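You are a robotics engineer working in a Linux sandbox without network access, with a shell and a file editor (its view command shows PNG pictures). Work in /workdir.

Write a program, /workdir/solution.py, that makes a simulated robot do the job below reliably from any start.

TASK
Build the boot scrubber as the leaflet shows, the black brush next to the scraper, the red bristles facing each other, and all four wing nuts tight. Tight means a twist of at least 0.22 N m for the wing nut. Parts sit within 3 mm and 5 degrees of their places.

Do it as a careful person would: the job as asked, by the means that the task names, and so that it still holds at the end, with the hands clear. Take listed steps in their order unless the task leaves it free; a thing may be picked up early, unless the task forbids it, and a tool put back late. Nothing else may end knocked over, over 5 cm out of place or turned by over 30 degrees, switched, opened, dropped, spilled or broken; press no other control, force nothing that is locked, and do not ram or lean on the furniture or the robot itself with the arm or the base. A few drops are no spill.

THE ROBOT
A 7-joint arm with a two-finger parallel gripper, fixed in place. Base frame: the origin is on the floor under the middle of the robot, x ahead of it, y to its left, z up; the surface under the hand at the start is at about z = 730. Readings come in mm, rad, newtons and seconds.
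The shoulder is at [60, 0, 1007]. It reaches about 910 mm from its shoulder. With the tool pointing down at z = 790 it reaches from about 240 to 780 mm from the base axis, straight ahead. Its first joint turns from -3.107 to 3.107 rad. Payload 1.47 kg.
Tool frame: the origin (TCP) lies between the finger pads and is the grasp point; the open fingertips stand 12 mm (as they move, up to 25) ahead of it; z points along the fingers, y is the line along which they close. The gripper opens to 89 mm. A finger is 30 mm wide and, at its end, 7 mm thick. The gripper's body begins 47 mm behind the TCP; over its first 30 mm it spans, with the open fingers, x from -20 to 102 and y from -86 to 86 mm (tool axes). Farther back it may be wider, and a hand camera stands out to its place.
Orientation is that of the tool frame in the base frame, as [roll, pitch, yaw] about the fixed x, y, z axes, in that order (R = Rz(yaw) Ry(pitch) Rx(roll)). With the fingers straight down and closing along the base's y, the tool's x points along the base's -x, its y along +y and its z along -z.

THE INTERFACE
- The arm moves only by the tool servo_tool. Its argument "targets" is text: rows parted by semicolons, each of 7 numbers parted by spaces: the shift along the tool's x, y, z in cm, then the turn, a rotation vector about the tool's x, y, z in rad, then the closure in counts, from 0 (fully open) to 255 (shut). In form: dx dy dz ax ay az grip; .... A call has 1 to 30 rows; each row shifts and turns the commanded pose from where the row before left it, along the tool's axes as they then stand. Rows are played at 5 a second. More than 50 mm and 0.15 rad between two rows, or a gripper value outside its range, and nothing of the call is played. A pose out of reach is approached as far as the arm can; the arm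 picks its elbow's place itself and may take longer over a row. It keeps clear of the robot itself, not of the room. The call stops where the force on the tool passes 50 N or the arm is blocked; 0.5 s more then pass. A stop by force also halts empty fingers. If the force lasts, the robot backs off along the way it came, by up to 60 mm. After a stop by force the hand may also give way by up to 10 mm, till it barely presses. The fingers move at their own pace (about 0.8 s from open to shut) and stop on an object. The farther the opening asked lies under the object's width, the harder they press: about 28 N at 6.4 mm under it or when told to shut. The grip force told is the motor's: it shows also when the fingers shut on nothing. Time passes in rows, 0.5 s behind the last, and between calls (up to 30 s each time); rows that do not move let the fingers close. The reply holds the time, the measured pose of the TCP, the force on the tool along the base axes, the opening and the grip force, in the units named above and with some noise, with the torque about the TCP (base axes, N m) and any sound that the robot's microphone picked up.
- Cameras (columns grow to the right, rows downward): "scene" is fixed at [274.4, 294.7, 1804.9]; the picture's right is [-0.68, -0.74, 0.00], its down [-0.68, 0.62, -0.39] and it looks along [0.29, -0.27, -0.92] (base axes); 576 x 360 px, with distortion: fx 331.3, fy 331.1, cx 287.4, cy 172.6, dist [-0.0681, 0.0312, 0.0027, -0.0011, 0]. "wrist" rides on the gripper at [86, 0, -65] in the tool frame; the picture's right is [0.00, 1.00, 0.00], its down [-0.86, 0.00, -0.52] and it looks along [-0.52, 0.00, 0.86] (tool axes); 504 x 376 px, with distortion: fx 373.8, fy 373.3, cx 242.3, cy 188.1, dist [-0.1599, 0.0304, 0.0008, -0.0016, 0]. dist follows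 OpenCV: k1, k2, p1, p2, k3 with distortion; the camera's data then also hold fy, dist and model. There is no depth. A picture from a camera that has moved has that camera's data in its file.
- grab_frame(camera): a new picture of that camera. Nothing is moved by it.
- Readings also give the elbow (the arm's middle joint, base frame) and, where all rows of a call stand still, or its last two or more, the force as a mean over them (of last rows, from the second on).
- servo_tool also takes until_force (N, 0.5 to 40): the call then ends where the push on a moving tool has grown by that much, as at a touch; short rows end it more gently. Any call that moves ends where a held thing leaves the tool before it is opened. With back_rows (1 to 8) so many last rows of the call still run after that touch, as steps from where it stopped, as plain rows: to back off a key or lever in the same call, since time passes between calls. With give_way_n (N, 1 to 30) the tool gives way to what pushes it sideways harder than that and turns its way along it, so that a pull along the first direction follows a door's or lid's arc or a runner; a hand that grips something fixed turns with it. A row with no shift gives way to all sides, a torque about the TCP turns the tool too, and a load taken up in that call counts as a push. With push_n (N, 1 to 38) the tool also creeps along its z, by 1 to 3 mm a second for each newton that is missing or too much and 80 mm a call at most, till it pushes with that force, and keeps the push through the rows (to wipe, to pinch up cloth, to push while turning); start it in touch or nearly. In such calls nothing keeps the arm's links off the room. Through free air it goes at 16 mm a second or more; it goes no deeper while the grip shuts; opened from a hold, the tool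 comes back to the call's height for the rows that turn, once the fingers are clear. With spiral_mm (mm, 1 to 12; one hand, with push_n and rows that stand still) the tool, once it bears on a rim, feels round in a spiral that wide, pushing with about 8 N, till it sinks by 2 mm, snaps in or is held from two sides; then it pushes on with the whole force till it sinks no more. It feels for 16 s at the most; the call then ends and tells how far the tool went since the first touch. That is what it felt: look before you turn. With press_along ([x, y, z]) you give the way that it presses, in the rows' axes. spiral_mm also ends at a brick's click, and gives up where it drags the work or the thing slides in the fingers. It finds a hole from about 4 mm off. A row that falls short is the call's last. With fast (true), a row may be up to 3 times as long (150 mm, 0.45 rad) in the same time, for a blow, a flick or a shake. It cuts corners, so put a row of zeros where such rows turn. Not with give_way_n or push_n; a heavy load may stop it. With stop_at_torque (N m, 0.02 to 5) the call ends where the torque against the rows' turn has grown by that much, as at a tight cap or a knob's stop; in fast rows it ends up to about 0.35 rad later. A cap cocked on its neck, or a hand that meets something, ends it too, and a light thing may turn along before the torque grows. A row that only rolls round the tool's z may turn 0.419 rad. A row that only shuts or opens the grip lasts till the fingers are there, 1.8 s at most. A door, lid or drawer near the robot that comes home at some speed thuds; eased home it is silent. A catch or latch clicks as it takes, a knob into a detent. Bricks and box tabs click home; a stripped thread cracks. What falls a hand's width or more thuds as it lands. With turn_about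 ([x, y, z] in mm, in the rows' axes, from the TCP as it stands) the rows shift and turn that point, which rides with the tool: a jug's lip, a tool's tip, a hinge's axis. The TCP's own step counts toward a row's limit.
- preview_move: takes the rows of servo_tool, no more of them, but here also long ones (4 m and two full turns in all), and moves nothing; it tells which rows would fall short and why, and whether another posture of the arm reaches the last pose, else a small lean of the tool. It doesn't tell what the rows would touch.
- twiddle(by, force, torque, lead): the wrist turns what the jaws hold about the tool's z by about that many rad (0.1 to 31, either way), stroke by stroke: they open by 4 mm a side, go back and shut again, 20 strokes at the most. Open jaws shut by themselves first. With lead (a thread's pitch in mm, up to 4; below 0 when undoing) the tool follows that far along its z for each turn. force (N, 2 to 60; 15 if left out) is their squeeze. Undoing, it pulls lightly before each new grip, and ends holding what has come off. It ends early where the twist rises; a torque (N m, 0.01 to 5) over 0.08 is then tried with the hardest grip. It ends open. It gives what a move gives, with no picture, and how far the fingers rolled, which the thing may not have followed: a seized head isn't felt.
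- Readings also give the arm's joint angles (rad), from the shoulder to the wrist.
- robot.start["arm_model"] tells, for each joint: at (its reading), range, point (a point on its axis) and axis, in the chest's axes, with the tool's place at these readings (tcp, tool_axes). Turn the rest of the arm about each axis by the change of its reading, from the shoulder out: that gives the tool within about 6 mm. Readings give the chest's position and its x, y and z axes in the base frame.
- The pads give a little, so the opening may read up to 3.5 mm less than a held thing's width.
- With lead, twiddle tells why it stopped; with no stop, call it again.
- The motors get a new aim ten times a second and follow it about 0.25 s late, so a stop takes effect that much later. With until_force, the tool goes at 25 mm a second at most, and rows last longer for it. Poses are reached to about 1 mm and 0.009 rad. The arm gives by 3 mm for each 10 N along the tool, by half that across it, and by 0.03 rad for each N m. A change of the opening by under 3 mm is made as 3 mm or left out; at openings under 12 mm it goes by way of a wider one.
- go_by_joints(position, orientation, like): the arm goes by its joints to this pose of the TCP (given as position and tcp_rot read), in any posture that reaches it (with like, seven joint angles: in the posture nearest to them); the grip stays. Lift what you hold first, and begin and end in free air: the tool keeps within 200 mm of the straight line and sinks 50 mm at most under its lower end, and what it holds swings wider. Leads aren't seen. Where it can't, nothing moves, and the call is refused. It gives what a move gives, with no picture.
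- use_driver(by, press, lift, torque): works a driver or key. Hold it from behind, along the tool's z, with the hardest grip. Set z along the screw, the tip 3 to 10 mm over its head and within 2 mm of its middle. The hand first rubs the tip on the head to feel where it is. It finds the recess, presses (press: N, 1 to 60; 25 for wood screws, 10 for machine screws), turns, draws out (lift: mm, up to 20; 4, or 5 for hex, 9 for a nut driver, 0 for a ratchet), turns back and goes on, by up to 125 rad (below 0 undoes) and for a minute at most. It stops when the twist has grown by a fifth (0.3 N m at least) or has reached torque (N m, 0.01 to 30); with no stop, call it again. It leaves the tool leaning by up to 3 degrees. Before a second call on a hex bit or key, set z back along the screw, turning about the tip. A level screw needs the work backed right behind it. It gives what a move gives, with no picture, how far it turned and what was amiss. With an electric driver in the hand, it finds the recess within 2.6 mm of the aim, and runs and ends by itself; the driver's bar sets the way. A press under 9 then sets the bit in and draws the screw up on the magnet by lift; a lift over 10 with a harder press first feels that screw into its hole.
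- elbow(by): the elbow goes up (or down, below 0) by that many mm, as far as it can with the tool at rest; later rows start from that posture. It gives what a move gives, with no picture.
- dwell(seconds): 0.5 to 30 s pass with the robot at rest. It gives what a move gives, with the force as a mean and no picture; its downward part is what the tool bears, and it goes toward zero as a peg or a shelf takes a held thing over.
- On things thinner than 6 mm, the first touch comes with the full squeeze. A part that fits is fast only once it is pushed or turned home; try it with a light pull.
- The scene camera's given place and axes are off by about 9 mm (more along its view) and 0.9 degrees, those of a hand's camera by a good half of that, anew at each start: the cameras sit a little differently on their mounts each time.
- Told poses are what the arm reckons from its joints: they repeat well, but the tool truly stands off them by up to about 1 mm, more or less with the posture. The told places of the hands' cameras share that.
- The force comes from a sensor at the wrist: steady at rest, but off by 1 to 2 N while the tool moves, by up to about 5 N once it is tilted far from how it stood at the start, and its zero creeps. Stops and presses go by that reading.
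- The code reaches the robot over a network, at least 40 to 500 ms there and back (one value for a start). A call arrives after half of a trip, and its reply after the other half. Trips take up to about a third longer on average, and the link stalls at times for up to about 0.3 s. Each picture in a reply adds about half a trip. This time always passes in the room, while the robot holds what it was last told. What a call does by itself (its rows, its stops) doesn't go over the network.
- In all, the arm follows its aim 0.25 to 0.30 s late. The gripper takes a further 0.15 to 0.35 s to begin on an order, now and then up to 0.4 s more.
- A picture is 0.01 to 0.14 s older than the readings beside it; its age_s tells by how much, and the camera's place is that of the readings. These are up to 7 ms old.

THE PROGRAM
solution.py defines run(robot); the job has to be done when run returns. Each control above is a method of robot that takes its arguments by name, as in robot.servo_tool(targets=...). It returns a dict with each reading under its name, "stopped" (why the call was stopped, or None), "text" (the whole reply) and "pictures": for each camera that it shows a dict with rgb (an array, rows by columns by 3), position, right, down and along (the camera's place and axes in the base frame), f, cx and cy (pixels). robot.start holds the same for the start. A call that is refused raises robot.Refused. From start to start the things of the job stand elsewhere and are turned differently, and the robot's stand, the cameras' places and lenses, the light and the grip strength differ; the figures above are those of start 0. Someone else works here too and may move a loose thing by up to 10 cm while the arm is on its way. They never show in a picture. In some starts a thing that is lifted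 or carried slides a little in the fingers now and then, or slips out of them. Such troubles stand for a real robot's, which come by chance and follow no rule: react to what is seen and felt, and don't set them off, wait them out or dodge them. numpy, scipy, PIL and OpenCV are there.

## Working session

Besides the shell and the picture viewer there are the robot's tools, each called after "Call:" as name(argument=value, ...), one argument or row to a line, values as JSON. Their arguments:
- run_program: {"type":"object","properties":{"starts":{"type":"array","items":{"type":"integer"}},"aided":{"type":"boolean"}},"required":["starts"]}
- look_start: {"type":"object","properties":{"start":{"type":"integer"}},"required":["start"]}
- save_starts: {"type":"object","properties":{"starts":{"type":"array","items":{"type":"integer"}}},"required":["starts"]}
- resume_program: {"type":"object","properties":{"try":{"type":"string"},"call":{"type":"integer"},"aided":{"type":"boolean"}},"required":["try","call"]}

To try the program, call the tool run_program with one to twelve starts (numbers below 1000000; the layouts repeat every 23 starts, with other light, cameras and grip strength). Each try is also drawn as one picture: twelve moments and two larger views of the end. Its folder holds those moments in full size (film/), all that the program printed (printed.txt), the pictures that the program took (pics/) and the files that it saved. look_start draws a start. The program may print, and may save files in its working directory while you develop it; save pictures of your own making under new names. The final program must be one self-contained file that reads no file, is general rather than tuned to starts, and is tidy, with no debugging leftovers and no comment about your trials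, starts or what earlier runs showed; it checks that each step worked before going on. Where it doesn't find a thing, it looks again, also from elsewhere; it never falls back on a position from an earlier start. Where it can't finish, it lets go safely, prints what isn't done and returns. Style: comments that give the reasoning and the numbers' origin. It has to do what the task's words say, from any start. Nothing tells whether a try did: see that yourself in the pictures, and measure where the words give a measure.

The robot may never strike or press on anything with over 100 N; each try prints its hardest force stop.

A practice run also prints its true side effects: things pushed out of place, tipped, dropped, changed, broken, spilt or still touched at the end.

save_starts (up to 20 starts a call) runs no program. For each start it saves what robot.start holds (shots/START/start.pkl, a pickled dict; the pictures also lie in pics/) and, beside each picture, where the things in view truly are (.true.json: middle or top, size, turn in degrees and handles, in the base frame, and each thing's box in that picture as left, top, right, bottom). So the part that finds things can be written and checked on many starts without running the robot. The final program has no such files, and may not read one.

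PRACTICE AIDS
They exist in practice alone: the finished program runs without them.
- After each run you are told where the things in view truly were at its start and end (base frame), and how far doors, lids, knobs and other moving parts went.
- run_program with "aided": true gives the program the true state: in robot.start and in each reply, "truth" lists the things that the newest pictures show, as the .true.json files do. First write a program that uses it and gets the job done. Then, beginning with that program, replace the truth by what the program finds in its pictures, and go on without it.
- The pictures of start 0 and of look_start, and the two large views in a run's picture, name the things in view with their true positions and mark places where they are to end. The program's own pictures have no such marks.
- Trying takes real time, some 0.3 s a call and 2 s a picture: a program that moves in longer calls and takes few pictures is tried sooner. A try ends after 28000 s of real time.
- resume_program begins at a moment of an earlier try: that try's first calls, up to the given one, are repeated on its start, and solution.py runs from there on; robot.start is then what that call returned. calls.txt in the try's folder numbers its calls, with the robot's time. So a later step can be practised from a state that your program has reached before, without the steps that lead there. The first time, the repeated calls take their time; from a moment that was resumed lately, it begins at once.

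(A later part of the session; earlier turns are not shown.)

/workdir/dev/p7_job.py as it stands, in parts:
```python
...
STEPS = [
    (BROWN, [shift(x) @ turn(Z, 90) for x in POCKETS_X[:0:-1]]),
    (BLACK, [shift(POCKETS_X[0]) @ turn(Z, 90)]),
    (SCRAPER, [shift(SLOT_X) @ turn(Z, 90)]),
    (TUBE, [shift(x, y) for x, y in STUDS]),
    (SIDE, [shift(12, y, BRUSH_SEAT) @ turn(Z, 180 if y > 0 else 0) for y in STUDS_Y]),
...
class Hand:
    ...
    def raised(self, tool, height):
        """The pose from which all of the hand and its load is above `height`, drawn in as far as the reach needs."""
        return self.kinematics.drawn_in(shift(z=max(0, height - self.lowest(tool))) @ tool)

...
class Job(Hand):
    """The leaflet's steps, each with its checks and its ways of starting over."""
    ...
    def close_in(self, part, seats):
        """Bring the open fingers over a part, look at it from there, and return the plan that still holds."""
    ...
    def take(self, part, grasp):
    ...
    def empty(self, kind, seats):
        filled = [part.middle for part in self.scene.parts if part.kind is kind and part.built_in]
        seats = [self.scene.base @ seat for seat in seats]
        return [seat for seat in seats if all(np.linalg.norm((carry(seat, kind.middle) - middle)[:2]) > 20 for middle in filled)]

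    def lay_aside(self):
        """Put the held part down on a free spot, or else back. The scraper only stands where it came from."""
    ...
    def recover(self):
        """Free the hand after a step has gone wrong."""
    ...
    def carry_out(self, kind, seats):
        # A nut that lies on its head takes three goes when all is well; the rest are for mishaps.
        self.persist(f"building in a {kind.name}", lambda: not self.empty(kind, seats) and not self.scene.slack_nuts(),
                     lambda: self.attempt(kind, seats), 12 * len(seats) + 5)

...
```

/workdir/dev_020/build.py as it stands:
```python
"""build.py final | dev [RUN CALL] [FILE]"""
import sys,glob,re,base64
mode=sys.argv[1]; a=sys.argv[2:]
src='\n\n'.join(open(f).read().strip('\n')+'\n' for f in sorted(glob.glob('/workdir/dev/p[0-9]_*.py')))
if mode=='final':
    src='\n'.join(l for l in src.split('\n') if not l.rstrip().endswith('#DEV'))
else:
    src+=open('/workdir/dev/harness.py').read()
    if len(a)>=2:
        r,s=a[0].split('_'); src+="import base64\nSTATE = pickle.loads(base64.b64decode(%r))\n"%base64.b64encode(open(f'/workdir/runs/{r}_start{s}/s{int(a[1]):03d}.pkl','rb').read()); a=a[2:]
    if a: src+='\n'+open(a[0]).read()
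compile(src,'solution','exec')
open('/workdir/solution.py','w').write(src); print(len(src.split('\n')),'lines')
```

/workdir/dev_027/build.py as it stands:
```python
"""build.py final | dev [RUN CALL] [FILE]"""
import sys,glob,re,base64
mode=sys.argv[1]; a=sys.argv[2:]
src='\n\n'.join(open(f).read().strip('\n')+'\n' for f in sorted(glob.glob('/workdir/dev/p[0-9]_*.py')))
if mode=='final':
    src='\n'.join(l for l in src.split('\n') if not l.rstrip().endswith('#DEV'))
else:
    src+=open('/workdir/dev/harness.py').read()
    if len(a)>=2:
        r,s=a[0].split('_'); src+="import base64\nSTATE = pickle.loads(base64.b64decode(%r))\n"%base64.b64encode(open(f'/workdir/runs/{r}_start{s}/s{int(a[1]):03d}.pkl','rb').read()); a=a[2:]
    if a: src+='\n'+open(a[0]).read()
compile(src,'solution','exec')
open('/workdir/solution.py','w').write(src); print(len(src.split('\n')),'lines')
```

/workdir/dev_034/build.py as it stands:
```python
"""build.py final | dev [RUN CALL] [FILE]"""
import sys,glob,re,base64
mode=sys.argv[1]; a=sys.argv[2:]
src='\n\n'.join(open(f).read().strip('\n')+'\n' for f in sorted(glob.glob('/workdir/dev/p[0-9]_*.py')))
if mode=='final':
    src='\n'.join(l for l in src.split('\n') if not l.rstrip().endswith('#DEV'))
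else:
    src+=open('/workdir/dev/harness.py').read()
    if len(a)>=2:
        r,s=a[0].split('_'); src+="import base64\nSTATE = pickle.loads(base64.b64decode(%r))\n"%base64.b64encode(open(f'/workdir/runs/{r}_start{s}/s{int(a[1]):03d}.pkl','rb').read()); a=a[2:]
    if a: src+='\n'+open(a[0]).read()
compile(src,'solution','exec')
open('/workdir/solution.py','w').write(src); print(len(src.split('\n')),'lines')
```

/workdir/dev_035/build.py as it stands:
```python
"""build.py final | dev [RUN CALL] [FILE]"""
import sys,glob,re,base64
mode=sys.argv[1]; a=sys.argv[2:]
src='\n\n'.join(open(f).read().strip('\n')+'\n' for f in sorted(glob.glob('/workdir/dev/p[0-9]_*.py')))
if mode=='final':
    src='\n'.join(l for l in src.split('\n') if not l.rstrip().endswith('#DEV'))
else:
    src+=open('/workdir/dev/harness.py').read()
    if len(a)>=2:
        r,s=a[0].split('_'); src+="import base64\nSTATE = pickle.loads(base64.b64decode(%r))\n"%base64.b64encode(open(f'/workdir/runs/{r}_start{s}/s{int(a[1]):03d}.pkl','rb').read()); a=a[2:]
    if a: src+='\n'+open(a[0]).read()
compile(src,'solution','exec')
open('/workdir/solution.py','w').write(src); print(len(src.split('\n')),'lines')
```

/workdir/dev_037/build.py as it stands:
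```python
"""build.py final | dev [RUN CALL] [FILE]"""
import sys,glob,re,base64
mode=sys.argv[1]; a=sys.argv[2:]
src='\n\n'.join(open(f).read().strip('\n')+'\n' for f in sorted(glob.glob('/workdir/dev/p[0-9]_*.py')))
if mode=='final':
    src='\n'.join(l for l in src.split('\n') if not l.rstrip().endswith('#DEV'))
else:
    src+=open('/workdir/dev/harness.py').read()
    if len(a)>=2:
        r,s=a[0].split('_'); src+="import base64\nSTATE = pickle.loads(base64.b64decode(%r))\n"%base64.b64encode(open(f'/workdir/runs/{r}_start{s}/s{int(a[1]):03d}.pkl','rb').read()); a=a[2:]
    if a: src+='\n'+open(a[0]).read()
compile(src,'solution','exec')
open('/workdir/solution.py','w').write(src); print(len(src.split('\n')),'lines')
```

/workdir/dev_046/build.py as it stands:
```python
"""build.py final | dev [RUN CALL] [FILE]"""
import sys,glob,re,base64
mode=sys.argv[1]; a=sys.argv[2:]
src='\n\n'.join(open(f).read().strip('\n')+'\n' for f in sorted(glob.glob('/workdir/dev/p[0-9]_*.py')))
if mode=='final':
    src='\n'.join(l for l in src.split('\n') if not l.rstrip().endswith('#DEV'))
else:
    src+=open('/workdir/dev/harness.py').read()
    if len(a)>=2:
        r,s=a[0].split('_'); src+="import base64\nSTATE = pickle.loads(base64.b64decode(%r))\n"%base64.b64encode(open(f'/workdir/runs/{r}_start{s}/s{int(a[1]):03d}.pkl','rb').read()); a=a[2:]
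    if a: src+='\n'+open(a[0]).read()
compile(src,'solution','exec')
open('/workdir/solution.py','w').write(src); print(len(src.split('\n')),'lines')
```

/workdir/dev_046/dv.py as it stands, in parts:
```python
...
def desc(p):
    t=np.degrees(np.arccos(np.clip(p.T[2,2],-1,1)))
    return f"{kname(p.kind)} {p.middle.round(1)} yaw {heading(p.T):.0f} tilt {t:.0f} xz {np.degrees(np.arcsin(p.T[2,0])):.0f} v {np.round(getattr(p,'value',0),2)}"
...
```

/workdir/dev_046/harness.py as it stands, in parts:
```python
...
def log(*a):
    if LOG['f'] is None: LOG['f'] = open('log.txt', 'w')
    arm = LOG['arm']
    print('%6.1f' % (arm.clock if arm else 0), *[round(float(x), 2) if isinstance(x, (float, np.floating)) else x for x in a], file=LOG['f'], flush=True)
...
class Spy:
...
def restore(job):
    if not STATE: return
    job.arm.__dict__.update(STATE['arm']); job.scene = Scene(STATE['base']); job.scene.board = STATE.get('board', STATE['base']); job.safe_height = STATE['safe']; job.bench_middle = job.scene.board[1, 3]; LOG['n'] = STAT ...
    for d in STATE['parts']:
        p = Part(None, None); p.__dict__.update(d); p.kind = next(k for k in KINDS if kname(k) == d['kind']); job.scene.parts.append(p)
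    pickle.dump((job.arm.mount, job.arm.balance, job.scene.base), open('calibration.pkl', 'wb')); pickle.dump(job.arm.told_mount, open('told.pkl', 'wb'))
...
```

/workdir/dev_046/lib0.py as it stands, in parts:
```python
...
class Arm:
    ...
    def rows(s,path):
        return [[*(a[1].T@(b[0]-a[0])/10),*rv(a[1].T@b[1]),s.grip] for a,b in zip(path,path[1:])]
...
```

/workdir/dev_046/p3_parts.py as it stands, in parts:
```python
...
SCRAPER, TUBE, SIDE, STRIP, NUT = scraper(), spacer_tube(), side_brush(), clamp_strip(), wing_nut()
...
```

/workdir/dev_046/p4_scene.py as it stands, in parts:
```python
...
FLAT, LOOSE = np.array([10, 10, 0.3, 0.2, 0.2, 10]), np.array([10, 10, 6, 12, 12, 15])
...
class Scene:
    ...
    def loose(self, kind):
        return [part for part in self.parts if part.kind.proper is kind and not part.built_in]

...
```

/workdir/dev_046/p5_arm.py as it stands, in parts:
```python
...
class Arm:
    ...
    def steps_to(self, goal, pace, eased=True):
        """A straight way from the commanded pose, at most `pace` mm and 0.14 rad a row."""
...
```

```bash
cd /workdir/runs/047_start3021; tail -50 log.txt | cut -c1-240; cat /workdir/dev/p6_plan.py | sed -n 1,424p | head -c 24000
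```

```text
 567.2    shoulder [0.7 0. ] -5.45 f [-0.3 -0.2 -1.5] t [ 2. -3.  0.] 
 569.7      astray [0.7 0.3 5. ] [-3.5  0.   5.7] 9 {'until_force': 14} False
 569.7    lowered [1.4 0.3 1.8] drop -4.19 f [-3.5  0.   5.7] 
 571.4      astray [0.7 0.2 5. ] [-0.2  0.1 -0.1] 1 {} False
 576.6    pressed 0 1.4 f [-0.5  0.1  0.4]
 576.6 fetch clamp strip [698.7 -32.4 752.1] yaw 0 tilt 0 xz -0 call 292
 581.6    seen 54 clamp strip [698.9 -32.3 751.6] yaw 0 tilt 0 xz -0 [0.86, 0.86] 
 581.6    plan final yaw 0 tilt -0 roll -8 w 28 46 cost 32.0   -> [685.8  47.7 818.2] yaw 0 tilt -0 roll -8
 587.1    grip 27.9 off [-0.5 -0.1 -0.3] f [ 0.2  0.2 -0.2]
 587.1 SOUND ['heard: thud']
 589.0 TROUBLE a move was stopped (stopped in row 5: the held thing left the tool; the commanded pose is now the measured one) 
 591.1 fetch clamp strip [692.  306.8 743.2] yaw -0 tilt 0 xz -0 call 301
 591.1 TROUBLE the hand cannot get at it 
 591.1 fetch clamp strip [692.  306.8 743.2] yaw -0 tilt 0 xz -0 call 301
 599.4    seen 56 clamp strip [698.5 311.7 751.7] yaw 0 tilt 0 xz 0 [0.86, 0.83] 
 604.6    seen 57 clamp strip [698.3 312.  751.3] yaw 0 tilt 0 xz 0 [0.81, 0.75] 
 604.6    plan final yaw 0 tilt 0 roll 8 w 28 46 cost 40.8   -> [685.8 231.7 818.3] yaw 0 tilt -0 roll 8
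 610.0    grip 27.9 off [-0.3 -0.4 -0. ] f [-0.4 -0.1 -0.1]
 613.0    in hand 58  [ 0.2  0.2 -0.1] [186.0, 0.75] w 27.9 clamp strip [686.  231.4 873.7] yaw -0 tilt 0 xz -0 
 619.1    lowered [ 0.4 -0.3  6.9] drop 5.62 f [-0.6  0.5  0.2] 
 626.0    pressed 0 0.5 f [-1.1 -0.3  1.4]
 629.7    found clamp strip [ 692.6 -105.2  742.4] yaw 7 tilt 0 xz 0 0.85 
 629.7 fetch clamp strip [ 692.6 -105.2  742.4] yaw 7 tilt 0 xz 0 call 325
 634.6    seen 60 clamp strip [ 692.9 -104.2  742.2] yaw 7 tilt 0 xz -0 [0.7, 0.7] 
 634.6 Traceback (most recent call last):
  File "solution.py", line 2254, in run
    job.build()
    ~~~~~~~~~^^
  File "solution.py", line 2242, in build
    self.carry_out(kind, seats)
    ~~~~~~~~~~~~~~^^^^^^^^^^^^^
  File "solution.py", line 2236, in carry_out
    self.persist(f"building in a {kind.name}", lambda: not self.empty(kind, seats) and not self.scene.slack_nuts(),
    ~~~~~~~~~~~~^^^^^^^^^^^^^^^^^^^^^^^^^^^^^^^^^^^^^^^^^^^^^^^^^^^^^^^^^^^^^^^^^^^^^^^^^^^^^^^^^^^^^^^^^^^^^^^^^^^
                 lambda: self.attempt(kind, seats), 12 * len(seats) + 5)
                 ^^^^^^^^^^^^^^^^^^^^^^^^^^^^^^^^^^^^^^^^^^^^^^^^^^^^^^^
  File "solution.py", line 2225, in persist
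    action()
    ~~~~~~^^
  File "solution.py", line 2237, in <lambda>
    lambda: self.attempt(kind, seats), 12 * len(seats) + 5)
            ~~~~~~~~~~~~^^^^^^^^^^^^^
  File "solution.py", line 2159, in attempt
    plan = self.close_in(part, seats)
  File "solution.py", line 1841, in close_in
    log('   plan', 'final' if plan.final else 'stage', attitude(grasp.tool), 'w', grasp.width, grasp.opening, 'cost', grasp.cost, 'grounded' * grasp.grounded, 'rough' * grasp.rough, '->', plan.goal[:3, 3], attitude(plan.goal @ inverse(part.
                                                                                                                                  ~~~~~~~~~~~^~~~~~~~~~~~~~~~
TypeError: can't multiply sequence by non-int of type 'numpy.bool'

 634.6 end 968.97
# ----------------------------------------------------------------------------------------
# Choosing grasps. The hand always comes and goes from above, so a map of heights tells
# whether there is room for it.
# ----------------------------------------------------------------------------------------
RELEASE = 9.0    # mm by which the fingers open to let go
SCOOP_OPENING = 34.0    # leaves the upper fingertip 6 mm or more over a flat scraper whose edge the lower one is under
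SPARE = 4.0    # mm of reach that a plan leaves for later corrections
WRIST_RADIUS = 55.0
FINGER_POINTS = [np.vstack([PADS[s].points[::2], BLADES[s].points[::2], KNUCKLES[s].points,
                            skin(LINKS[s], 5), skin(ELBOWS[s], 5)]) for s in (0, 1)]
BODY_POINTS = np.vstack([skin(solid, 11) for solid in GRIPPER_BODY])
PAD_FACE = np.array([(x, 0, z) for x in np.linspace(-15, 15, 31) for z in np.linspace(-40, 0, 41)])


def finger_points(tool, opening):
    return np.vstack([carry(frame, points) for frame, points in zip(finger_frames(tool, opening), FINGER_POINTS)])


class Relief:
    """The heights of some (solid, pose) bodies, seen from above."""

    CORNER, SHAPE = np.array([150.0, -850.0]), (950, 1700)    # one cell a millimetre

    def __init__(self, bodies, floor):
        self.heights, self.widened = np.full(self.SHAPE, floor, np.float32), {}
        for solid, T in bodies:
            corners = carry(T, solid.corners)[:, :2] - self.CORNER
            low, high = (np.clip(c, 0, self.SHAPE).astype(int) for c in (corners.min(0), corners.max(0) + 2))
            cells = np.stack(np.meshgrid(np.arange(low[0], high[0]), np.arange(low[1], high[1]), indexing="ij"), -1)
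            planes = solid.planes @ inverse(T)
            slope = np.where(abs(planes[:, 2]) < 1e-6, 1e-6, planes[:, 2])
            z = -((cells + self.CORNER) @ planes[:, :2].T + planes[:, 3]) / slope
            top, bottom = z[..., slope > 0].min(-1), z[..., slope < 0].max(-1)
            patch = self.heights[low[0]:high[0], low[1]:high[1]]
            np.maximum(patch, np.where(top > bottom, top, floor), out=patch)

    def under(self, points, margin):
        """The greatest height within `margin` mm of each point."""
        if margin not in self.widened:
            shape = cv2.MORPH_ELLIPSE if margin < 10 else cv2.MORPH_RECT
            self.widened[margin] = cv2.dilate(self.heights, cv2.getStructuringElement(shape, (2 * margin + 1,) * 2))
        i, j = np.clip(points[..., :2] - self.CORNER + 0.5, 0, np.array(self.SHAPE) - 1).astype(int).T
        return self.widened[margin][i, j].T

    def room(self, points, margin):
        return (points[:, 2] - self.under(points, margin)).min()

    def hand_room(self, tool, opening):
        """How far the hand could sink before its fingers touch, or its body comes within 5 mm of anything."""
        return min(self.room(finger_points(tool, opening), 2), self.room(carry(tool, BODY_POINTS), 6) - 5)


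# A way to hold a part: the tool's pose, the part's width there, and the opening to arrive with. With a
# `grounded` one the fingertips feel for the ground to get enough of the part. A `rough` one may shift the
# part as it closes, and is only good for laying it elsewhere.
Grasp = namedtuple("Grasp", "tool width opening cost grounded rough", defaults=(False, False))
# A grasp, and where the part is taken with it: its place in the scrubber, or a spot to be put down at.
Plan = namedtuple("Plan", "grasp goal final")
# A part that can't be gripped where it is gets pushed along the ground: the tool's first pose, its way from
# there, and the pose in which that should leave the part.
Shove = namedtuple("Shove", "tool way result")


def pinch(frame, yaw, tilt, width, low, high, roll=0, back=0):
    """The tool's pose that closes along the frame's y, with the pads centred on its heights from low to high."""
    hand = turn(X, roll) @ pointing(yaw, tilt)
    faces = np.vstack([carry(hand, PAD_FACE + s * (width / 2 + 8) * Y) for s in (-1, 1)])
    bottom = faces[:, 2].min()
    x = faces[faces[:, 2] - bottom <= high - low, 0].mean()
    y = np.tan(np.radians(roll)) * (bottom + (high - low) / 2)
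    return frame @ shift(-x, y, low - bottom) @ hand @ shift(back, 0, -fingertip(width))


def lean_of(part):
    """Degrees from standing as it is built in; a tube may stand on either end."""
    lean = degrees_between(part.T[:3, 2], Z)
    return min(lean, 180 - lean) if part.kind is TUBE else lean


def stood_up(part):
    """The pose of a part after it has righted itself."""
    axis = part.T[:3, 2]
    return pose(part.middle, rotation_of(swing(axis, Z * np.sign(axis[2]))) @ part.T[:3, :3]) @ pose(-part.kind.middle)


def as_held(part, tool):
    """A part's pose in the tool frame once the fingers have closed on it."""
    held = inverse(tool) @ part.T
    if part.kind in (BROWN, BLACK):    # pads that lean on a brush roll it about half way square to themselves
        middle = pose(carry(held, part.kind.middle))
        held = middle @ pose(rotation=rotation_of(swing(held[:3, 1], Y * np.sign(held[1, 1])) / 2)) @ inverse(middle) @ held
    return held


def level_frame(point, across):
    return pose(point) @ turn(Z, np.degrees(np.arctan2(-across[0], across[1])))


def grasps_of_long_part(part, ground):
    # Middle and width across, the heights for the fingertips, the highest that the pads can press on, and
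    # the farthest grip from the middle.
    y, width, lows, high, farthest = {
        BROWN: (0, 40, (6, 11.5), 20, 54), BLACK: (0, 40, (6, 11.5), 20, 54), SCRAPER: (0, 4, (25, 32), 44, 18),
        SIDE: (13.5, 57, (12, 18), 31, 72), STRIP: (0, 28, (-3,), 3, 55), FLAT_SCRAPER: (-1.5, 44, (0,), 4, 18),
    # A fallen brush is held high, so that the lower finger stays off the ground when it is rolled back.
    }.get(part.kind, (0, np.ptp(part.kind.corners[:, 1]), (23,), 34, 36))
    thin = part.kind in (STRIP, FLAT_SCRAPER)
    grounded = part.kind is FLAT_SCRAPER or thin and part.T[2, 3] - ground < 5
    offsets = range(-farthest, farthest + 1, 11 if part.kind is STRIP else 18)
    steepest = 5 if thin else 50 if part.kind in (BROWN, BLACK, SIDE) else 30    # each 10 degrees add 35 mm to the reach
    for offset, yaw, tilt in itertools.product(offsets, (0, 180), range(-steepest, steepest + 1, 5)):
        frame = part.T @ shift(offset, y)
        cost = abs(tilt) + 2 * max(0, abs(tilt) - 30) + 0.4 * abs(offset) + 0.8 * max(0, abs(offset) - 36)
        for room, extra in ((18, 0), (10, 15)):
            for low in lows:
                yield Grasp(pinch(frame, yaw, tilt, width, 0 if grounded else low, high), width, width + room,
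                            cost + extra + 5 * (low - lows[0]), grounded)
            if part.kind is STRIP and not grounded:
                # Beside a built-in side brush there is only room for a hand that leans away from it.
                for roll in (-11, -8, -5, 5, 8, 11):
                    low = -3 - 0.45 * abs(roll) - 0.2 * abs(tilt)
                    yield Grasp(pinch(frame, yaw, tilt, width, low, 3 - low, roll), width, width + room,
                                cost + extra + 4 * abs(roll) + 2 * abs(tilt))
        if part.kind in (BROWN, BLACK) and lean_of(part) < 5 and tilt % 10 == 0 and abs(tilt) <= 40 and abs(offset) <= 36:
            # Beyond the reach of an upright hand, it leans sideways and takes the brush by its edges.
            for roll, (opening, extra) in itertools.product((-32, -26, -20, -14, -8, 8, 14, 20, 26, 32), ((70, 100), (58, 130))):
                yield Grasp(pinch(frame, yaw, tilt, 44, 2.5, 30, roll), 44, opening, extra + cost + 2 * abs(roll), rough=True)


def grasps_of_tube(part, ground):
    if lean_of(part) < 45:
        frame = part.T if part.T[2, 2] > 0 else part.T @ TUBE.twins[1]
        for yaw, tilt, room in itertools.product(range(0, 360, 15), (0, 10, 20), (18, 10)):
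            yield Grasp(pinch(frame @ turn(Z, yaw - heading(frame)), 0, tilt, 20, 20, 36), 20, 20 + room, tilt + 18 - room)
    else:
        axis = part.T[:3, 2]
        for way, tilt, room in itertools.product((-1, 1), (-25, -20, -15, 0, 20), (18, 10)):
            # The end towards the camera will be its top, and is held so that the fingers stay off the ground then.
            frame = level_frame(part.middle + 5 * way * axis, np.cross(Z, way * axis))
            yield Grasp(pinch(frame, 0, tilt, 20, -8, 2), 20, 20 + room, abs(tilt + 22) + 18 - room)
    yield from rough_grasps(part, ground)


def grasps_of_nut(part, ground):
    if lean_of(part) < 25:
        # Flat on both wings, just above the boss.
        for yaw, tilt in itertools.product((0, 180), (0, 3, -3, 6, -6, 9, -9)):
            yield Grasp(pinch(part.T, yaw, tilt, 3, 11.5, 20), 3, 18, 2 * abs(tilt))
    tips = carry(part.T, WING_TIPS)
    span = tips[1] - tips[0]
    if abs(span[2]) < 22 and lean_of(part) > 25:
        # From wing tip to wing tip. One of them lies on the ground, so the pads' whole edge has to.
        width, depth = np.hypot(*span[:2]) + 1, tips[:, 2].min() - tips[:, 2].mean() - 5
        for yaw, skew, back, room in itertools.product((0, 180), (0, -10, 10), (9, 0, -9), (12, 7)):
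            frame = level_frame(tips.mean(0), span) @ turn(Z, skew)
            yield Grasp(pinch(frame, yaw, 0, width, depth, 5, back=back), width, width + room,
                        30 + 2 * abs(skew) + 12 - room + (9 - back) / 2, grounded=True)
    yield from rough_grasps(part, ground)


def rough_grasps(part, ground):
    """Any level pinch that gets a small part out of a tight place."""
    points = carry(part.T, part.kind.filling + part.kind.middle)
    flattest = part.T[:3, 2] if abs(part.T[2, 2]) < 0.7 else part.T[:3, 0]
    bottom, top = max(points[:, 2].min(), ground) + 1.5, points[:, 2].max()
    for yaw, skew in itertools.product((0, 90, 180, 270), (0, -15, 15, -30, 30)):
        frame = level_frame(part.middle * (1, 1, 0), flattest) @ turn(Z, yaw + skew)
        x, y, z = carry(inverse(frame), points).T
        for back, low in itertools.product((0, -8, 8, -13, 13), np.arange(bottom, top - 5, 3.5)[:5]):
            beside, pressed = y[(abs(x - back) < 17) & (z > low - 2)], y[(abs(x - back) < 13) & (z > low + 2.5)]
            if len(pressed) > 0.2 * len(points) and np.ptp(pressed) > np.ptp(beside) - 3:
                width, middle = np.ptp(pressed) + 1, (pressed.min() + pressed.max()) / 2
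                tool = frame @ shift(back, middle, low + fingertip(width)) @ pointing(0)
                yield Grasp(tool, width, width + 12, 100 + abs(skew) + abs(back) + 3 * (low - bottom), rough=True)


class Planner:
    """Finds a way to bring one part nearer to its seat. A grasp's cost counts about one for each degree of tilt."""

    # How far a part may be let go above its seat: the rest of its way is guided.
    DROP = {BROWN: 5.5, BLACK: 5.5, SCRAPER: 3, TUBE: 16, SIDE: 6, STRIP: 9, NUT: 2}

    def __init__(self, scene, kinematics, part, tool, failed=()):
        """`tool` is where the hand is now, and `failed` are its poses in the grasps that came to nothing."""
        self.scene, self.kinematics, self.part, self.tool, self.failed = scene, kinematics, part, tool, failed
        self.floor = scene.board[2, 3] + TABLE_TOP
        self.bodies = (scene.standing(but=part) + [(solid, scene.base) for solid in BASE_FLATS]
                       + [(solid, scene.board) for solid in BOARD_FLATS])
        self.others, self.everything = Relief(self.bodies, self.floor), Relief(self.bodies + part.bodies, self.floor)

    def reachable(self, tool, spare=SPARE):
        """Whether the arm can take a pose, and rise from it: the last joint turns on the way, and may run out."""
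        kinematics = self.kinematics
        joints = kinematics.solve(tool, spare=spare)
        if joints is None or self.others.room(kinematics.forward(joints)[1][5:], 45) < WRIST_RADIUS:
            return False
        above = kinematics.drawn_in(shift(z=max(40, self.scene.base[2, 3] + 160 - tool[2, 3])) @ tool)
        return kinematics.solve(above, joints, spare / 2) is not None

    def grasps(self, rough):
        """The ways in which the hand can get at the part, cheapest first."""
        part, found = self.part, []
        source = {TUBE: grasps_of_tube, NUT: grasps_of_nut}.get(part.kind, grasps_of_long_part)
        for grasp in source(part, self.scene.ground(part.middle)):
            if grasp.rough and not rough and part.kind.small:
                break
            if grasp.rough != rough or self.kinematics.stretch(grasp.tool) > STRETCH - SPARE:
                continue
            room = min(self.everything.hand_room(grasp.tool, grasp.opening), self.others.hand_room(grasp.tool, grasp.width))
            if grasp.grounded and -6.5 < room < 1:
                grasp = grasp._replace(tool=shift(z=-room) @ grasp.tool)
                if not self.gets_enough(grasp):
                    continue
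            elif room < 1:
                continue
            else:
                grasp = grasp._replace(grounded=False)
            narrow = self.everything.room(finger_points(grasp.tool, grasp.opening), 5) < -2
            failures = sum(np.linalg.norm(step_between(T, grasp.tool) / (8, 8, 8, 0.15, 0.15, 0.15)) < 1 for T in self.failed)
            if failures < 2:
                found.append(grasp._replace(cost=grasp.cost + 25 * narrow + 20 * failures))
        found.sort(key=lambda grasp: grasp.cost + self.detour(grasp.tool))
        return list(itertools.islice((grasp for grasp in found if self.reachable(grasp.tool)), 40))

    def detour(self, tool):
        """Keeps the choice from flitting between grasps that are about as good as each other."""
        angle = np.degrees(np.linalg.norm(step_between(self.tool, tool)[3:]))
        return min(angle, 12) + angle / 30

    def gets_enough(self, grasp):
        """Whether the pads of a grounded grasp reach down to the edges that they are to press on."""
        held = as_held(self.part, grasp.tool)
        along = inverse(held)[0, 3]
        edges = WING_TIPS if self.part.kind is NUT else [(along, s * grasp.width / 2, 0.8) for s in (-1, 1)]
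        return carry(held, edges)[:, 2].max() < fingertip(grasp.width) + 0.7

    def drop(self, tool, width):
        """How far above its seat a part has to be let go for the hand to have room."""
        return max(0, -min(self.others.hand_room(tool, width), self.others.hand_room(tool, width + RELEASE)))

    def can_build_in(self, held, width, goal, spare=SPARE):
        tool = goal @ inverse(held)
        if degrees_between(tool[:3, 2], -Z) > 35 or self.kinematics.stretch(tool) > STRETCH - spare:
            return False
        hover = shift(z=self.scene.base[2, 3] + ENTRY[self.part.kind] + 15 - goal[2, 3]) @ tool
        return (self.drop(tool, width) <= self.DROP[self.part.kind] + (SPARE - spare) / 2
                and self.reachable(tool, spare) and self.reachable(hover, spare))

    def ways_in(self, held, width, seats):
        """The poses at its seats which the part can be given when it is held so, handiest first."""
        kind = self.part.kind
        spins = [turn(Z, angle) for angle in range(0, 360, 15)] if kind.small else [AS_IS]
        goals = [seat @ spin @ twin for seat in seats for spin in spins for twin in kind.twins[:1 if kind is NUT else 2]]
        goals.sort(key=lambda goal: self.awkwardness(goal @ inverse(held)) + np.linalg.norm(goal[:3, 3] - self.part.middle) / 4)
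        return (goal for goal in goals if self.can_build_in(held, width, goal))

    def awkwardness(self, tool):
        """Degrees by which the camera is turned from pointing away from the robot."""
        return degrees_between(tool[:3, 0] * (1, 1, 0), (tool[:3, 3] - self.kinematics.shoulder) * (1, 1, 0))

    def free_spots(self):
        """A few level places with room all round, near the robot and within the board's width."""
        spots = carry(self.scene.board, [(x, y, 0) for x in range(-300, -120, 15) for y in range(-300, 301, 20)])
        spots[:, 2] = self.scene.ground(spots)
        reach = 40 if self.part.kind.small else int(self.part.kind.radius) + 12
        level = self.others.under(spots, reach) < spots[:, 2] + 1
        level &= np.all([self.scene.ground(spots + 0.8 * reach * way) == spots[:, 2] for way in COMPASS], 0)
        for kind in filter(self.scene.missing, self.scene.last_seen):    # what is lost from sight may still lie there
            level &= np.linalg.norm(spots - self.scene.last_seen[kind], axis=1) > reach + kind.radius
        handy, chosen = self.part.middle * (0, 0.7, 0) + 480 * X, []
        for spot in sorted(spots[level], key=lambda spot: np.linalg.norm((spot - handy)[:2])):
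            if all(np.linalg.norm(spot - other) > 15 + 10 * len(chosen) for other in chosen):    # ever farther apart
                chosen.append(spot)
        return chosen

    def unhandiness(self, goal, held, lean):
        """Degrees by which a way of putting the part down is off the one that suits the next grasp best."""
        if self.part.kind.small and lean > 45:    # the camera has to be on the side of its top for standing it up
            return self.awkwardness(goal @ turn(Y, -90))
        # A side brush only goes in one way round, so it is laid crosswise, to be taken from either end.
        return abs(self.awkwardness(goal @ inverse(held)) - 90 * (self.part.kind is SIDE))

    def ways_down(self, held, width, spots, leans):
        """Poses on the spots in which the held part can be put down, leaning by one of the given angles."""
        kind, current = self.part.kind, self.part.T
        up = -Z if kind is TUBE and (held[0, 2] < 0 if lean_of(self.part) > 45 else current[2, 2] < 0) else Z
        righting = swing(current[:3, :3] @ up, Z)
        if lean_of(self.part) > 150:    # on its head: over about the line of closing, so that the camera rises
            righting = np.linalg.norm(righting) * (current @ inverse(held))[:3, 1]
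        for lean, spot in itertools.product(leans, spots):
            if abs(lean - lean_of(self.part)) < 1 and np.linalg.norm((spot - self.part.middle)[:2]) < 45:
                continue    # that would change nothing
            rotation = pose(rotation=rotation_of(righting - unit(righting) * np.radians(lean)) @ current[:3, :3])
            if kind in FALLEN_BRUSHES:
                rotation = turn(X, -lean)
            goals = []
            for yaw in range(0, 360, 20):
                goal = turn(Z, yaw) @ rotation
                corners = carry(goal, kind.corners)
                goals.append(pose(spot - (*carry(goal, kind.middle)[:2], corners[:, 2].min())) @ goal)
            for goal in sorted(goals, key=lambda goal: self.unhandiness(goal, held, lean)):
                tool = goal @ inverse(held)
                if tool[2, 0] < -0.7:    # the camera would be under the fingers
                    return
                if self.drop(tool, width) < 1.5 and self.reachable(tool):
                    yield goal

    def ways_onto_brushes(self, held):
        """Poses for the flat scraper on the built-in brushes, its top edge beyond their ends and its weight 8 mm within."""
        goals = [self.scene.base @ shift(np.mean(POCKETS_X[:2]), 0, BRISTLE_TOP) @ turn(Z, yaw) @ shift(y=47) for yaw in (0, 180)]
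        for goal in sorted(goals, key=lambda goal: abs(goal[1, 3])):
            if self.reachable(goal @ inverse(held)) and self.scoop(goal):
                yield goal

    def scoop(self, lying):
        """The tool's poses for putting a finger under that edge and lifting it, and the scraper's pose after that."""
        flat, edge = lying @ FLAT_SCRAPER.proper_pose, (0, 2, 44)
        for lean, yaw in itertools.product((28, 32, 36, 40), (0, 180)):    # the flatter the finger, the less it slides off
            leaning = flat @ turn(X, lean)
            last = pinch(leaning, yaw, 0, 4, 26, 44)
            under = pose(carry(flat, edge) - carry(leaning, edge) - (SCOOP_OPENING / 2 - 6) * leaning[:3, 1]) @ last
            tools = [under @ shift(z=-25), under, last]
            if self.others.hand_room(under @ shift(z=-10), SCOOP_OPENING) > 6 and all(map(self.reachable, tools)):
                return tools, leaning
        return None

    def leans(self, rough):
        """The leans to put the part down at: the first ones leave it standing, the last only lay it elsewhere."""
        lean = lean_of(self.part)
        if self.part.kind in FALLEN_BRUSHES:    # it topples onto its next face from about 40 degrees
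            return [(52, 47)]
        if not self.part.kind.small or lean < 25:
            return [(0,), (lean,)]
        if lean > 150:
            return [(lean - 60, lean - 45, lean - 30)]
        if rough or self.part.kind is TUBE:
            return [(0, 5), (lean,)][rough:]
        # A nut stands up by itself from 45 degrees. From the tops of its wings, at 120, it goes by way of its side.
        return [(15, 20, 25), (30, 35), (min(lean, 90),)]

    def slid(self, contact, way):
        """The part's pose after a point of it has been pushed along a way, or None if that way is not free."""
        part, kind, ground = self.part, self.part.kind, self.scene.ground
        inner = np.vstack([solid.points for solid in kind.solids])
        inner -= 3 * np.sign(inner - kind.middle)
        floors = ground(carry(part.T, [kind.middle] if kind.small else kind.corners))
        T, contact = part.T, carry(inverse(part.T), contact)
        for _ in range(10):    # the friction under it acts at about half its radius; the fingers don't slide on it
            middle = carry(T, kind.middle)
            lever = np.cross(Z, carry(T, contact) - middle) / (kind.radius / 2)
            drift = np.linalg.solve(np.eye(3) + np.outer(lever, lever), way / 10)
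            T = pose(middle + drift, rotation_of(Z * (lever @ drift) / (kind.radius / 2))) @ pose(-middle) @ T
            if self.others.under(carry(T, inner), 0).max() > floors.max() + 1:
                return None
        if ground(carry(T, kind.middle) + min(kind.radius, 16) * COMPASS).min() < floors.min():    # it would tip off the board
            return None
        return T if kind.small else self.scene.settled(kind, T, np.zeros(2))

    def pushing(self, contact, way):
        """The tool's pose behind a point of the part, from which the tips of the shut fingers can push it along a way."""
        ahead, heights = unit(way), carry(self.part.T, self.part.kind.corners)[:, 2]
        # The fingertips lead: fingers that leaned over the part would tip it up. But from 45 degrees on they bear
        # down on a level sole brush enough to keep it upright, and so can rake it in from afar.
        rakes = (-45, -55, -65) if self.part.kind in (BROWN, BLACK) and lean_of(self.part) < 5 else ()
        for tilt, (half, sense) in itertools.product((*range(0, 46, 5), *rakes), ((0, 1), (180, -1))):
            hand = pointing(np.degrees(np.arctan2(ahead[1], ahead[0])) + half, sense * tilt)
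            tips = carry(hand, [(x, 0, fingertip(0)) for x in (-15, 15)])
            leading, lowest = tips[np.argmax(tips @ ahead)], tips[:, 2].min()
            hand = pose((contact - leading) * (1, 1, 0) - lowest * Z) @ hand
            for height in np.arange(heights.min() + 2, heights.max() - (leading[2] - lowest) - 4, 3):
                tools = (pose(height * Z - ahead * back) @ hand for back in range(0, 45, 3))
                tool = next((T for T in tools if self.everything.hand_room(T, 0) > 1), None)
                if tool is not None and self.kinematics.stretch(tool) < STRETCH:
                    path = [pose(ahead * s) @ tool for s in np.linspace(-4, np.linalg.norm(way) + 5, 10)]
                    if all(self.others.hand_room(T, 0) > 1 for T in path) and all(map(self.reachable, (path[0], path[-1]))):
                        return path[0]
        return None

    def shove(self):
        """The shortest shove that leaves the part where the hand can get at it. Pushed near an end, a long part swiv
```

```bash
cd /workdir/dev; cat > flat.py <<'EOF'
def run(robot):
    robot = Spy(robot); job = Job(robot); restore(job)
    seats = job.empty(*STEPS[5])
    for part in list(job.scene.loose(STRIP)):
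        try:
            part.tries += 1
            plan = job.close_in(part, seats); job.take(part, plan.grasp); job.lay_aside(); part.tries = 0
            log('LAID FLAT', desc(part))
        except Trouble as t:
            log('TROUBLE while laying', t); job.recover()
    try:
        job.carry_out(*STEPS[5]); print('strips in')
    except Exception:
        log(traceback.format_exc()); print('strips not in')
    job.recover()
    job.arm.rows(job.arm.steps_to(job.raised(job.arm.target, job.safe_height + 60), 45))
EOF
python3 build.py dev 047_3021 292 flat.py
```

```text
2346 lines
```

Call:
resume_program(
  try="047_start3021",
  call=292,
)

```text
start 3021: the program ran to its end; ended at 691 s after 71 calls; force stops 0; side effects: none; picture: runs/049_start3021/film.png
truly, at the start (base frame, mm): black sole brush middle [831.0, -184.0, 755.0], turned -93.0 degrees; brown sole brush middle [706.0, -159.0, 760.0], turned -90.0 degrees; brown sole brush middle [634.0, -159.0, 760.0], turned -90.0 degrees; mud scraper middle [573.0, -159.0, 766.0], turned -90.0 degrees; side brush middle [698.0, 487.0, 758.0], turned -90.0 degrees; clamp strip middle [698.0, 313.0, 751.0], turned -90.0 degrees; side brush middle [659.0, 398.0, 758.0], turned -101.0 degrees; clamp strip middle [698.0, -31.0, 751.0], turned -90.0 degrees; spacer tube middle [574.0, 471.0, 759.0], turned 12.0 degrees; spacer tube middle [468.0, 500.0, 739.0], turned 100.0 degrees; spacer tube middle [466.0, 232.0, 739.0], turned 92.0 degrees; spacer tube middle [494.0, 300.0, 759.0], turned 146.0 degrees; wing nut middle [473.0, 3.0, 738.0], turned 120.0 degrees; wing nut middle [544.0, -49.0, 749.0], turned -20.0 degrees; wing nut middle [484.0, -165.0, 740.0], turned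 -81.0 degrees; wing nut middle [475.0, -212.0, 738.0], turned -14.0 degrees
truly, at the end (base frame, mm): black sole brush middle [624.0, 141.0, 767.0], turned -90.0 degrees; brown sole brush middle [748.0, 141.0, 767.0], turned 90.0 degrees; brown sole brush middle [686.0, 141.0, 767.0], turned 90.0 degrees; mud scraper middle [575.0, 141.0, 773.0], turned -90.0 degrees; side brush middle [686.0, 63.0, 801.0], turned 90.0 degrees; clamp strip middle [685.0, 233.0, 819.0], turned -90.0 degrees; side brush middle [686.0, 220.0, 801.0], turned -90.0 degrees; clamp strip middle [685.0, 48.0, 819.0], turned 90.0 degrees; spacer tube middle [618.0, 49.0, 766.0], turned -68.0 degrees; spacer tube middle [753.0, 233.0, 766.0], turned -55.0 degrees; spacer tube middle [753.0, 49.0, 766.0], turned 132.0 degrees; spacer tube middle [618.0, 233.0, 766.0], turned 127.0 degrees; wing nut middle [473.0, 3.0, 738.0], turned 120.0 degrees; wing nut middle [544.0, -49.0, 749.0], turned -20.0 degrees; wing nut middle [484.0, -165.0, 740.0], turned -81.0 degrees; wing nut middle [475.0, -212.0, 738.0], turned -14.0 degrees
Starting over on building in a clamp strip: a move was stopped (stopped in row 4: the held thing left the tool; the commanded pose is now the measured one).
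strips in
```

```bash
cd /workdir; cp final_046.py solution.py; cat runs/049_start3021/log.txt | cut -c1-220
```

```text
 581.5    seen 54 clamp strip [699.1 -32.1 751.5] yaw 0 tilt 0 xz -0 [0.86, 0.86] 
 581.5    plan final yaw 0 tilt -0 roll -8 w 28 46 cost 32.0   -> [685.8  47.7 818.2] yaw 0 tilt -0 roll -8
 586.8    grip 27.9 off [0.1 0.1 0.1] f [-0.5  0.3  0. ]
 586.8 SOUND ['heard: thud']
 588.6 TROUBLE while laying a move was stopped (stopped in row 5: the held thing left the tool; the commanded pose is now the measured one)
 590.7 TROUBLE while laying the hand cannot get at it
 590.7 fetch clamp strip [692.  306.8 743.2] yaw -0 tilt 0 xz -0 call 301
 598.9    seen 56 clamp strip [698.4 311.8 751.8] yaw 0 tilt 0 xz 0 [0.87, 0.85] 
 604.2    seen 57 clamp strip [698.3 311.9 751.5] yaw 0 tilt 0 xz 0 [0.81, 0.75] 
 604.2    plan final yaw 0 tilt 0 roll 8 w 28 46 cost 40.8   -> [685.8 231.7 818.3] yaw 0 tilt -0 roll 8
 609.7    grip 27.9 off [ 0.3 -0.2  0.2] f [-0.4 -0.1 -0.1]
 612.6    in hand 58  [ 0.   0.2 -0. ] [188.0, 0.66] w 27.9 clamp strip [685.6 232.  874.1] yaw -0 tilt 0 xz -0 
 617.8    touch at -0.56 f [-1.8 -0.1 -0.3] t [ -3. -11.  -1.]
 620.5    in hand 59  [-0.   0.   0.2] [190.0, 0.81] w 27.9 clamp strip [686.3 232.6 873.7] yaw 0 tilt 0 xz 0 
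 626.6    lowered [-0.3  0.2  7.1] drop 5.64 f [-0.3  0.4 -0.4] 
 633.6    pressed 0 0.59 f [-0.7 -0.4  1.3]
 637.5    found clamp strip [719.3 -73.9 742.5] yaw 10 tilt 0 xz -0 0.82 
 637.5 fetch clamp strip [719.3 -73.9 742.5] yaw 10 tilt 0 xz -0 call 331
 642.5    seen 61 clamp strip [719.8 -73.2 742.2] yaw 10 tilt 0 xz -0 [0.72, 0.72] 
 642.5    plan final yaw 10 tilt -0 roll 0 w 28 46 cost 0.0 grounded  -> [685.8  47.7 818.2] yaw 0 tilt -0 roll -0
 648.6    grip 27.9 off [ 0.3 -0.4 -1.4] f [-0.7  0.5  1.9]
 650.1      astray [-0.6  0.1  2.9] [-0.5  0.3 -0.8] 5 {} True
 650.1 TROUBLE a move was stopped (stopped in row 4: the held thing left the tool; the commanded pose is now the measured one) 
 651.0      astray [-0.1  0.1  2.9] [-0.2  0.  -0.1] 1 {} False
 652.2      astray [-0.1  0.1  2.9] [-0.3  0.1 -0.2] 1 {} False
 653.1      astray [-0.5  0.3  2.7] [-0.1  0.2 -0.3] 1 {} False
 655.0    found clamp strip [718.1 -73.8 742.6] yaw 9 tilt 0 xz -0 0.87 
 655.0 fetch clamp strip [718.1 -73.8 742.6] yaw 9 tilt 0 xz -0 call 343
 661.7    seen 63 clamp strip [718.4 -74.  742.2] yaw 9 tilt 0 xz 0 [0.7, 0.7] 
 661.7    plan final yaw -171 tilt -0 roll 0 w 28 46 cost 0.0 grounded  -> [685.8  47.7 818.2] yaw 0 tilt -0 roll -0
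 667.3    grip 27.9 off [-0.6 -0.4 -1.5] f [-1.1 -0.2  3.8]
 673.0    in hand 64  [-1.   0.1 -0.1] [200.0, 0.67] w 27.9 clamp strip [684.3  47.9 862.4] yaw 180 tilt 0 xz 0 
 680.9    lowered [0.  0.2 1.6] drop -0.14 f [-0.4  0.1 -1.2] 
 687.3    pressed 0 1.53 f [-1.2 -0.1  1.3]
```

View /workdir/runs/049_start3021/film.png

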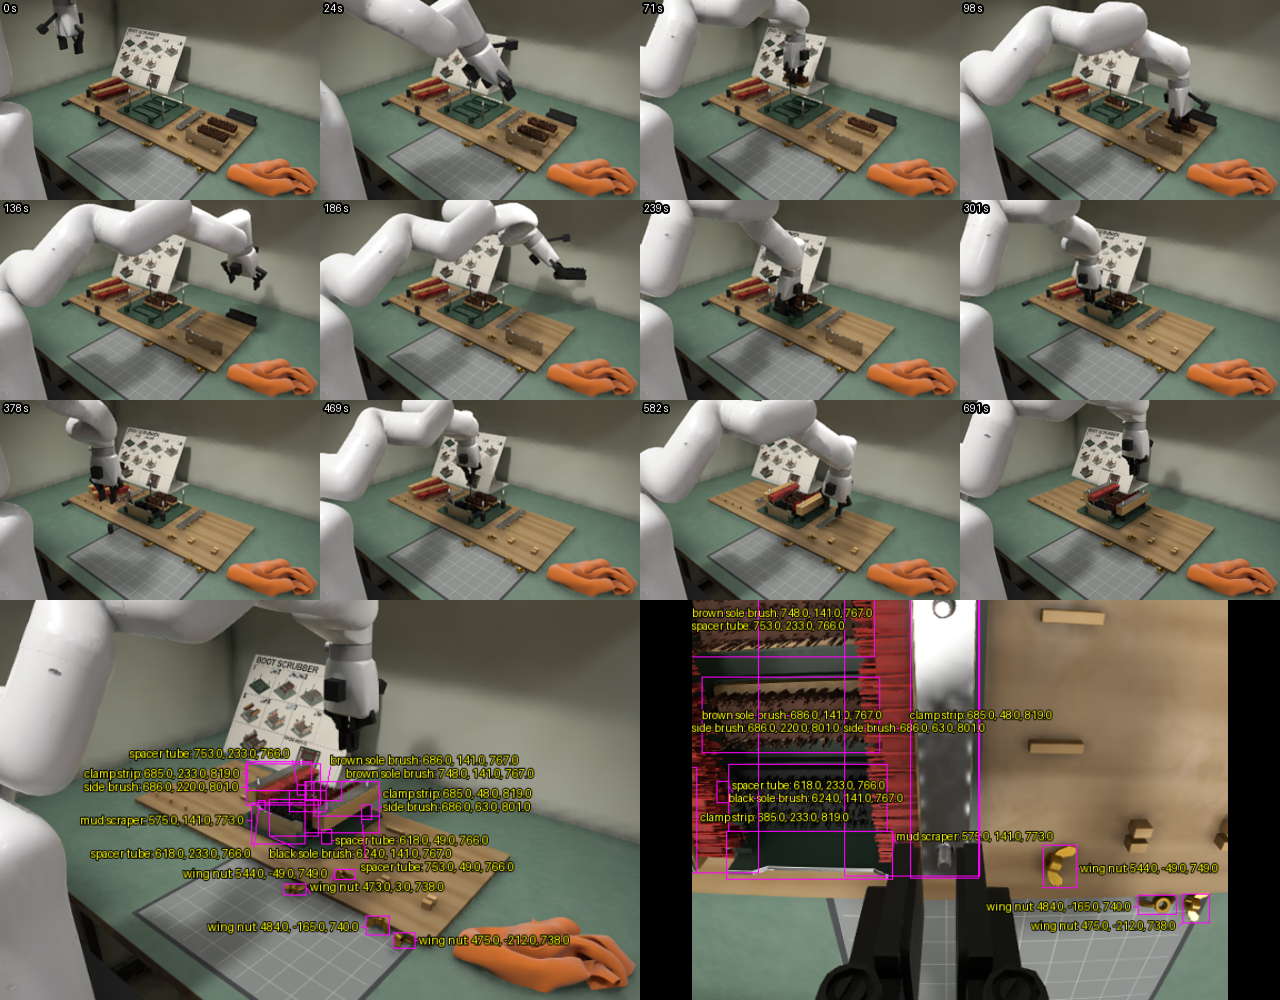

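```bash
cd /workdir; cmp final_046.py solution.py && echo "final in place"; ls runs | grep -E "start30(2[5-9]|3[0-9])"
```

```text
final in place
```

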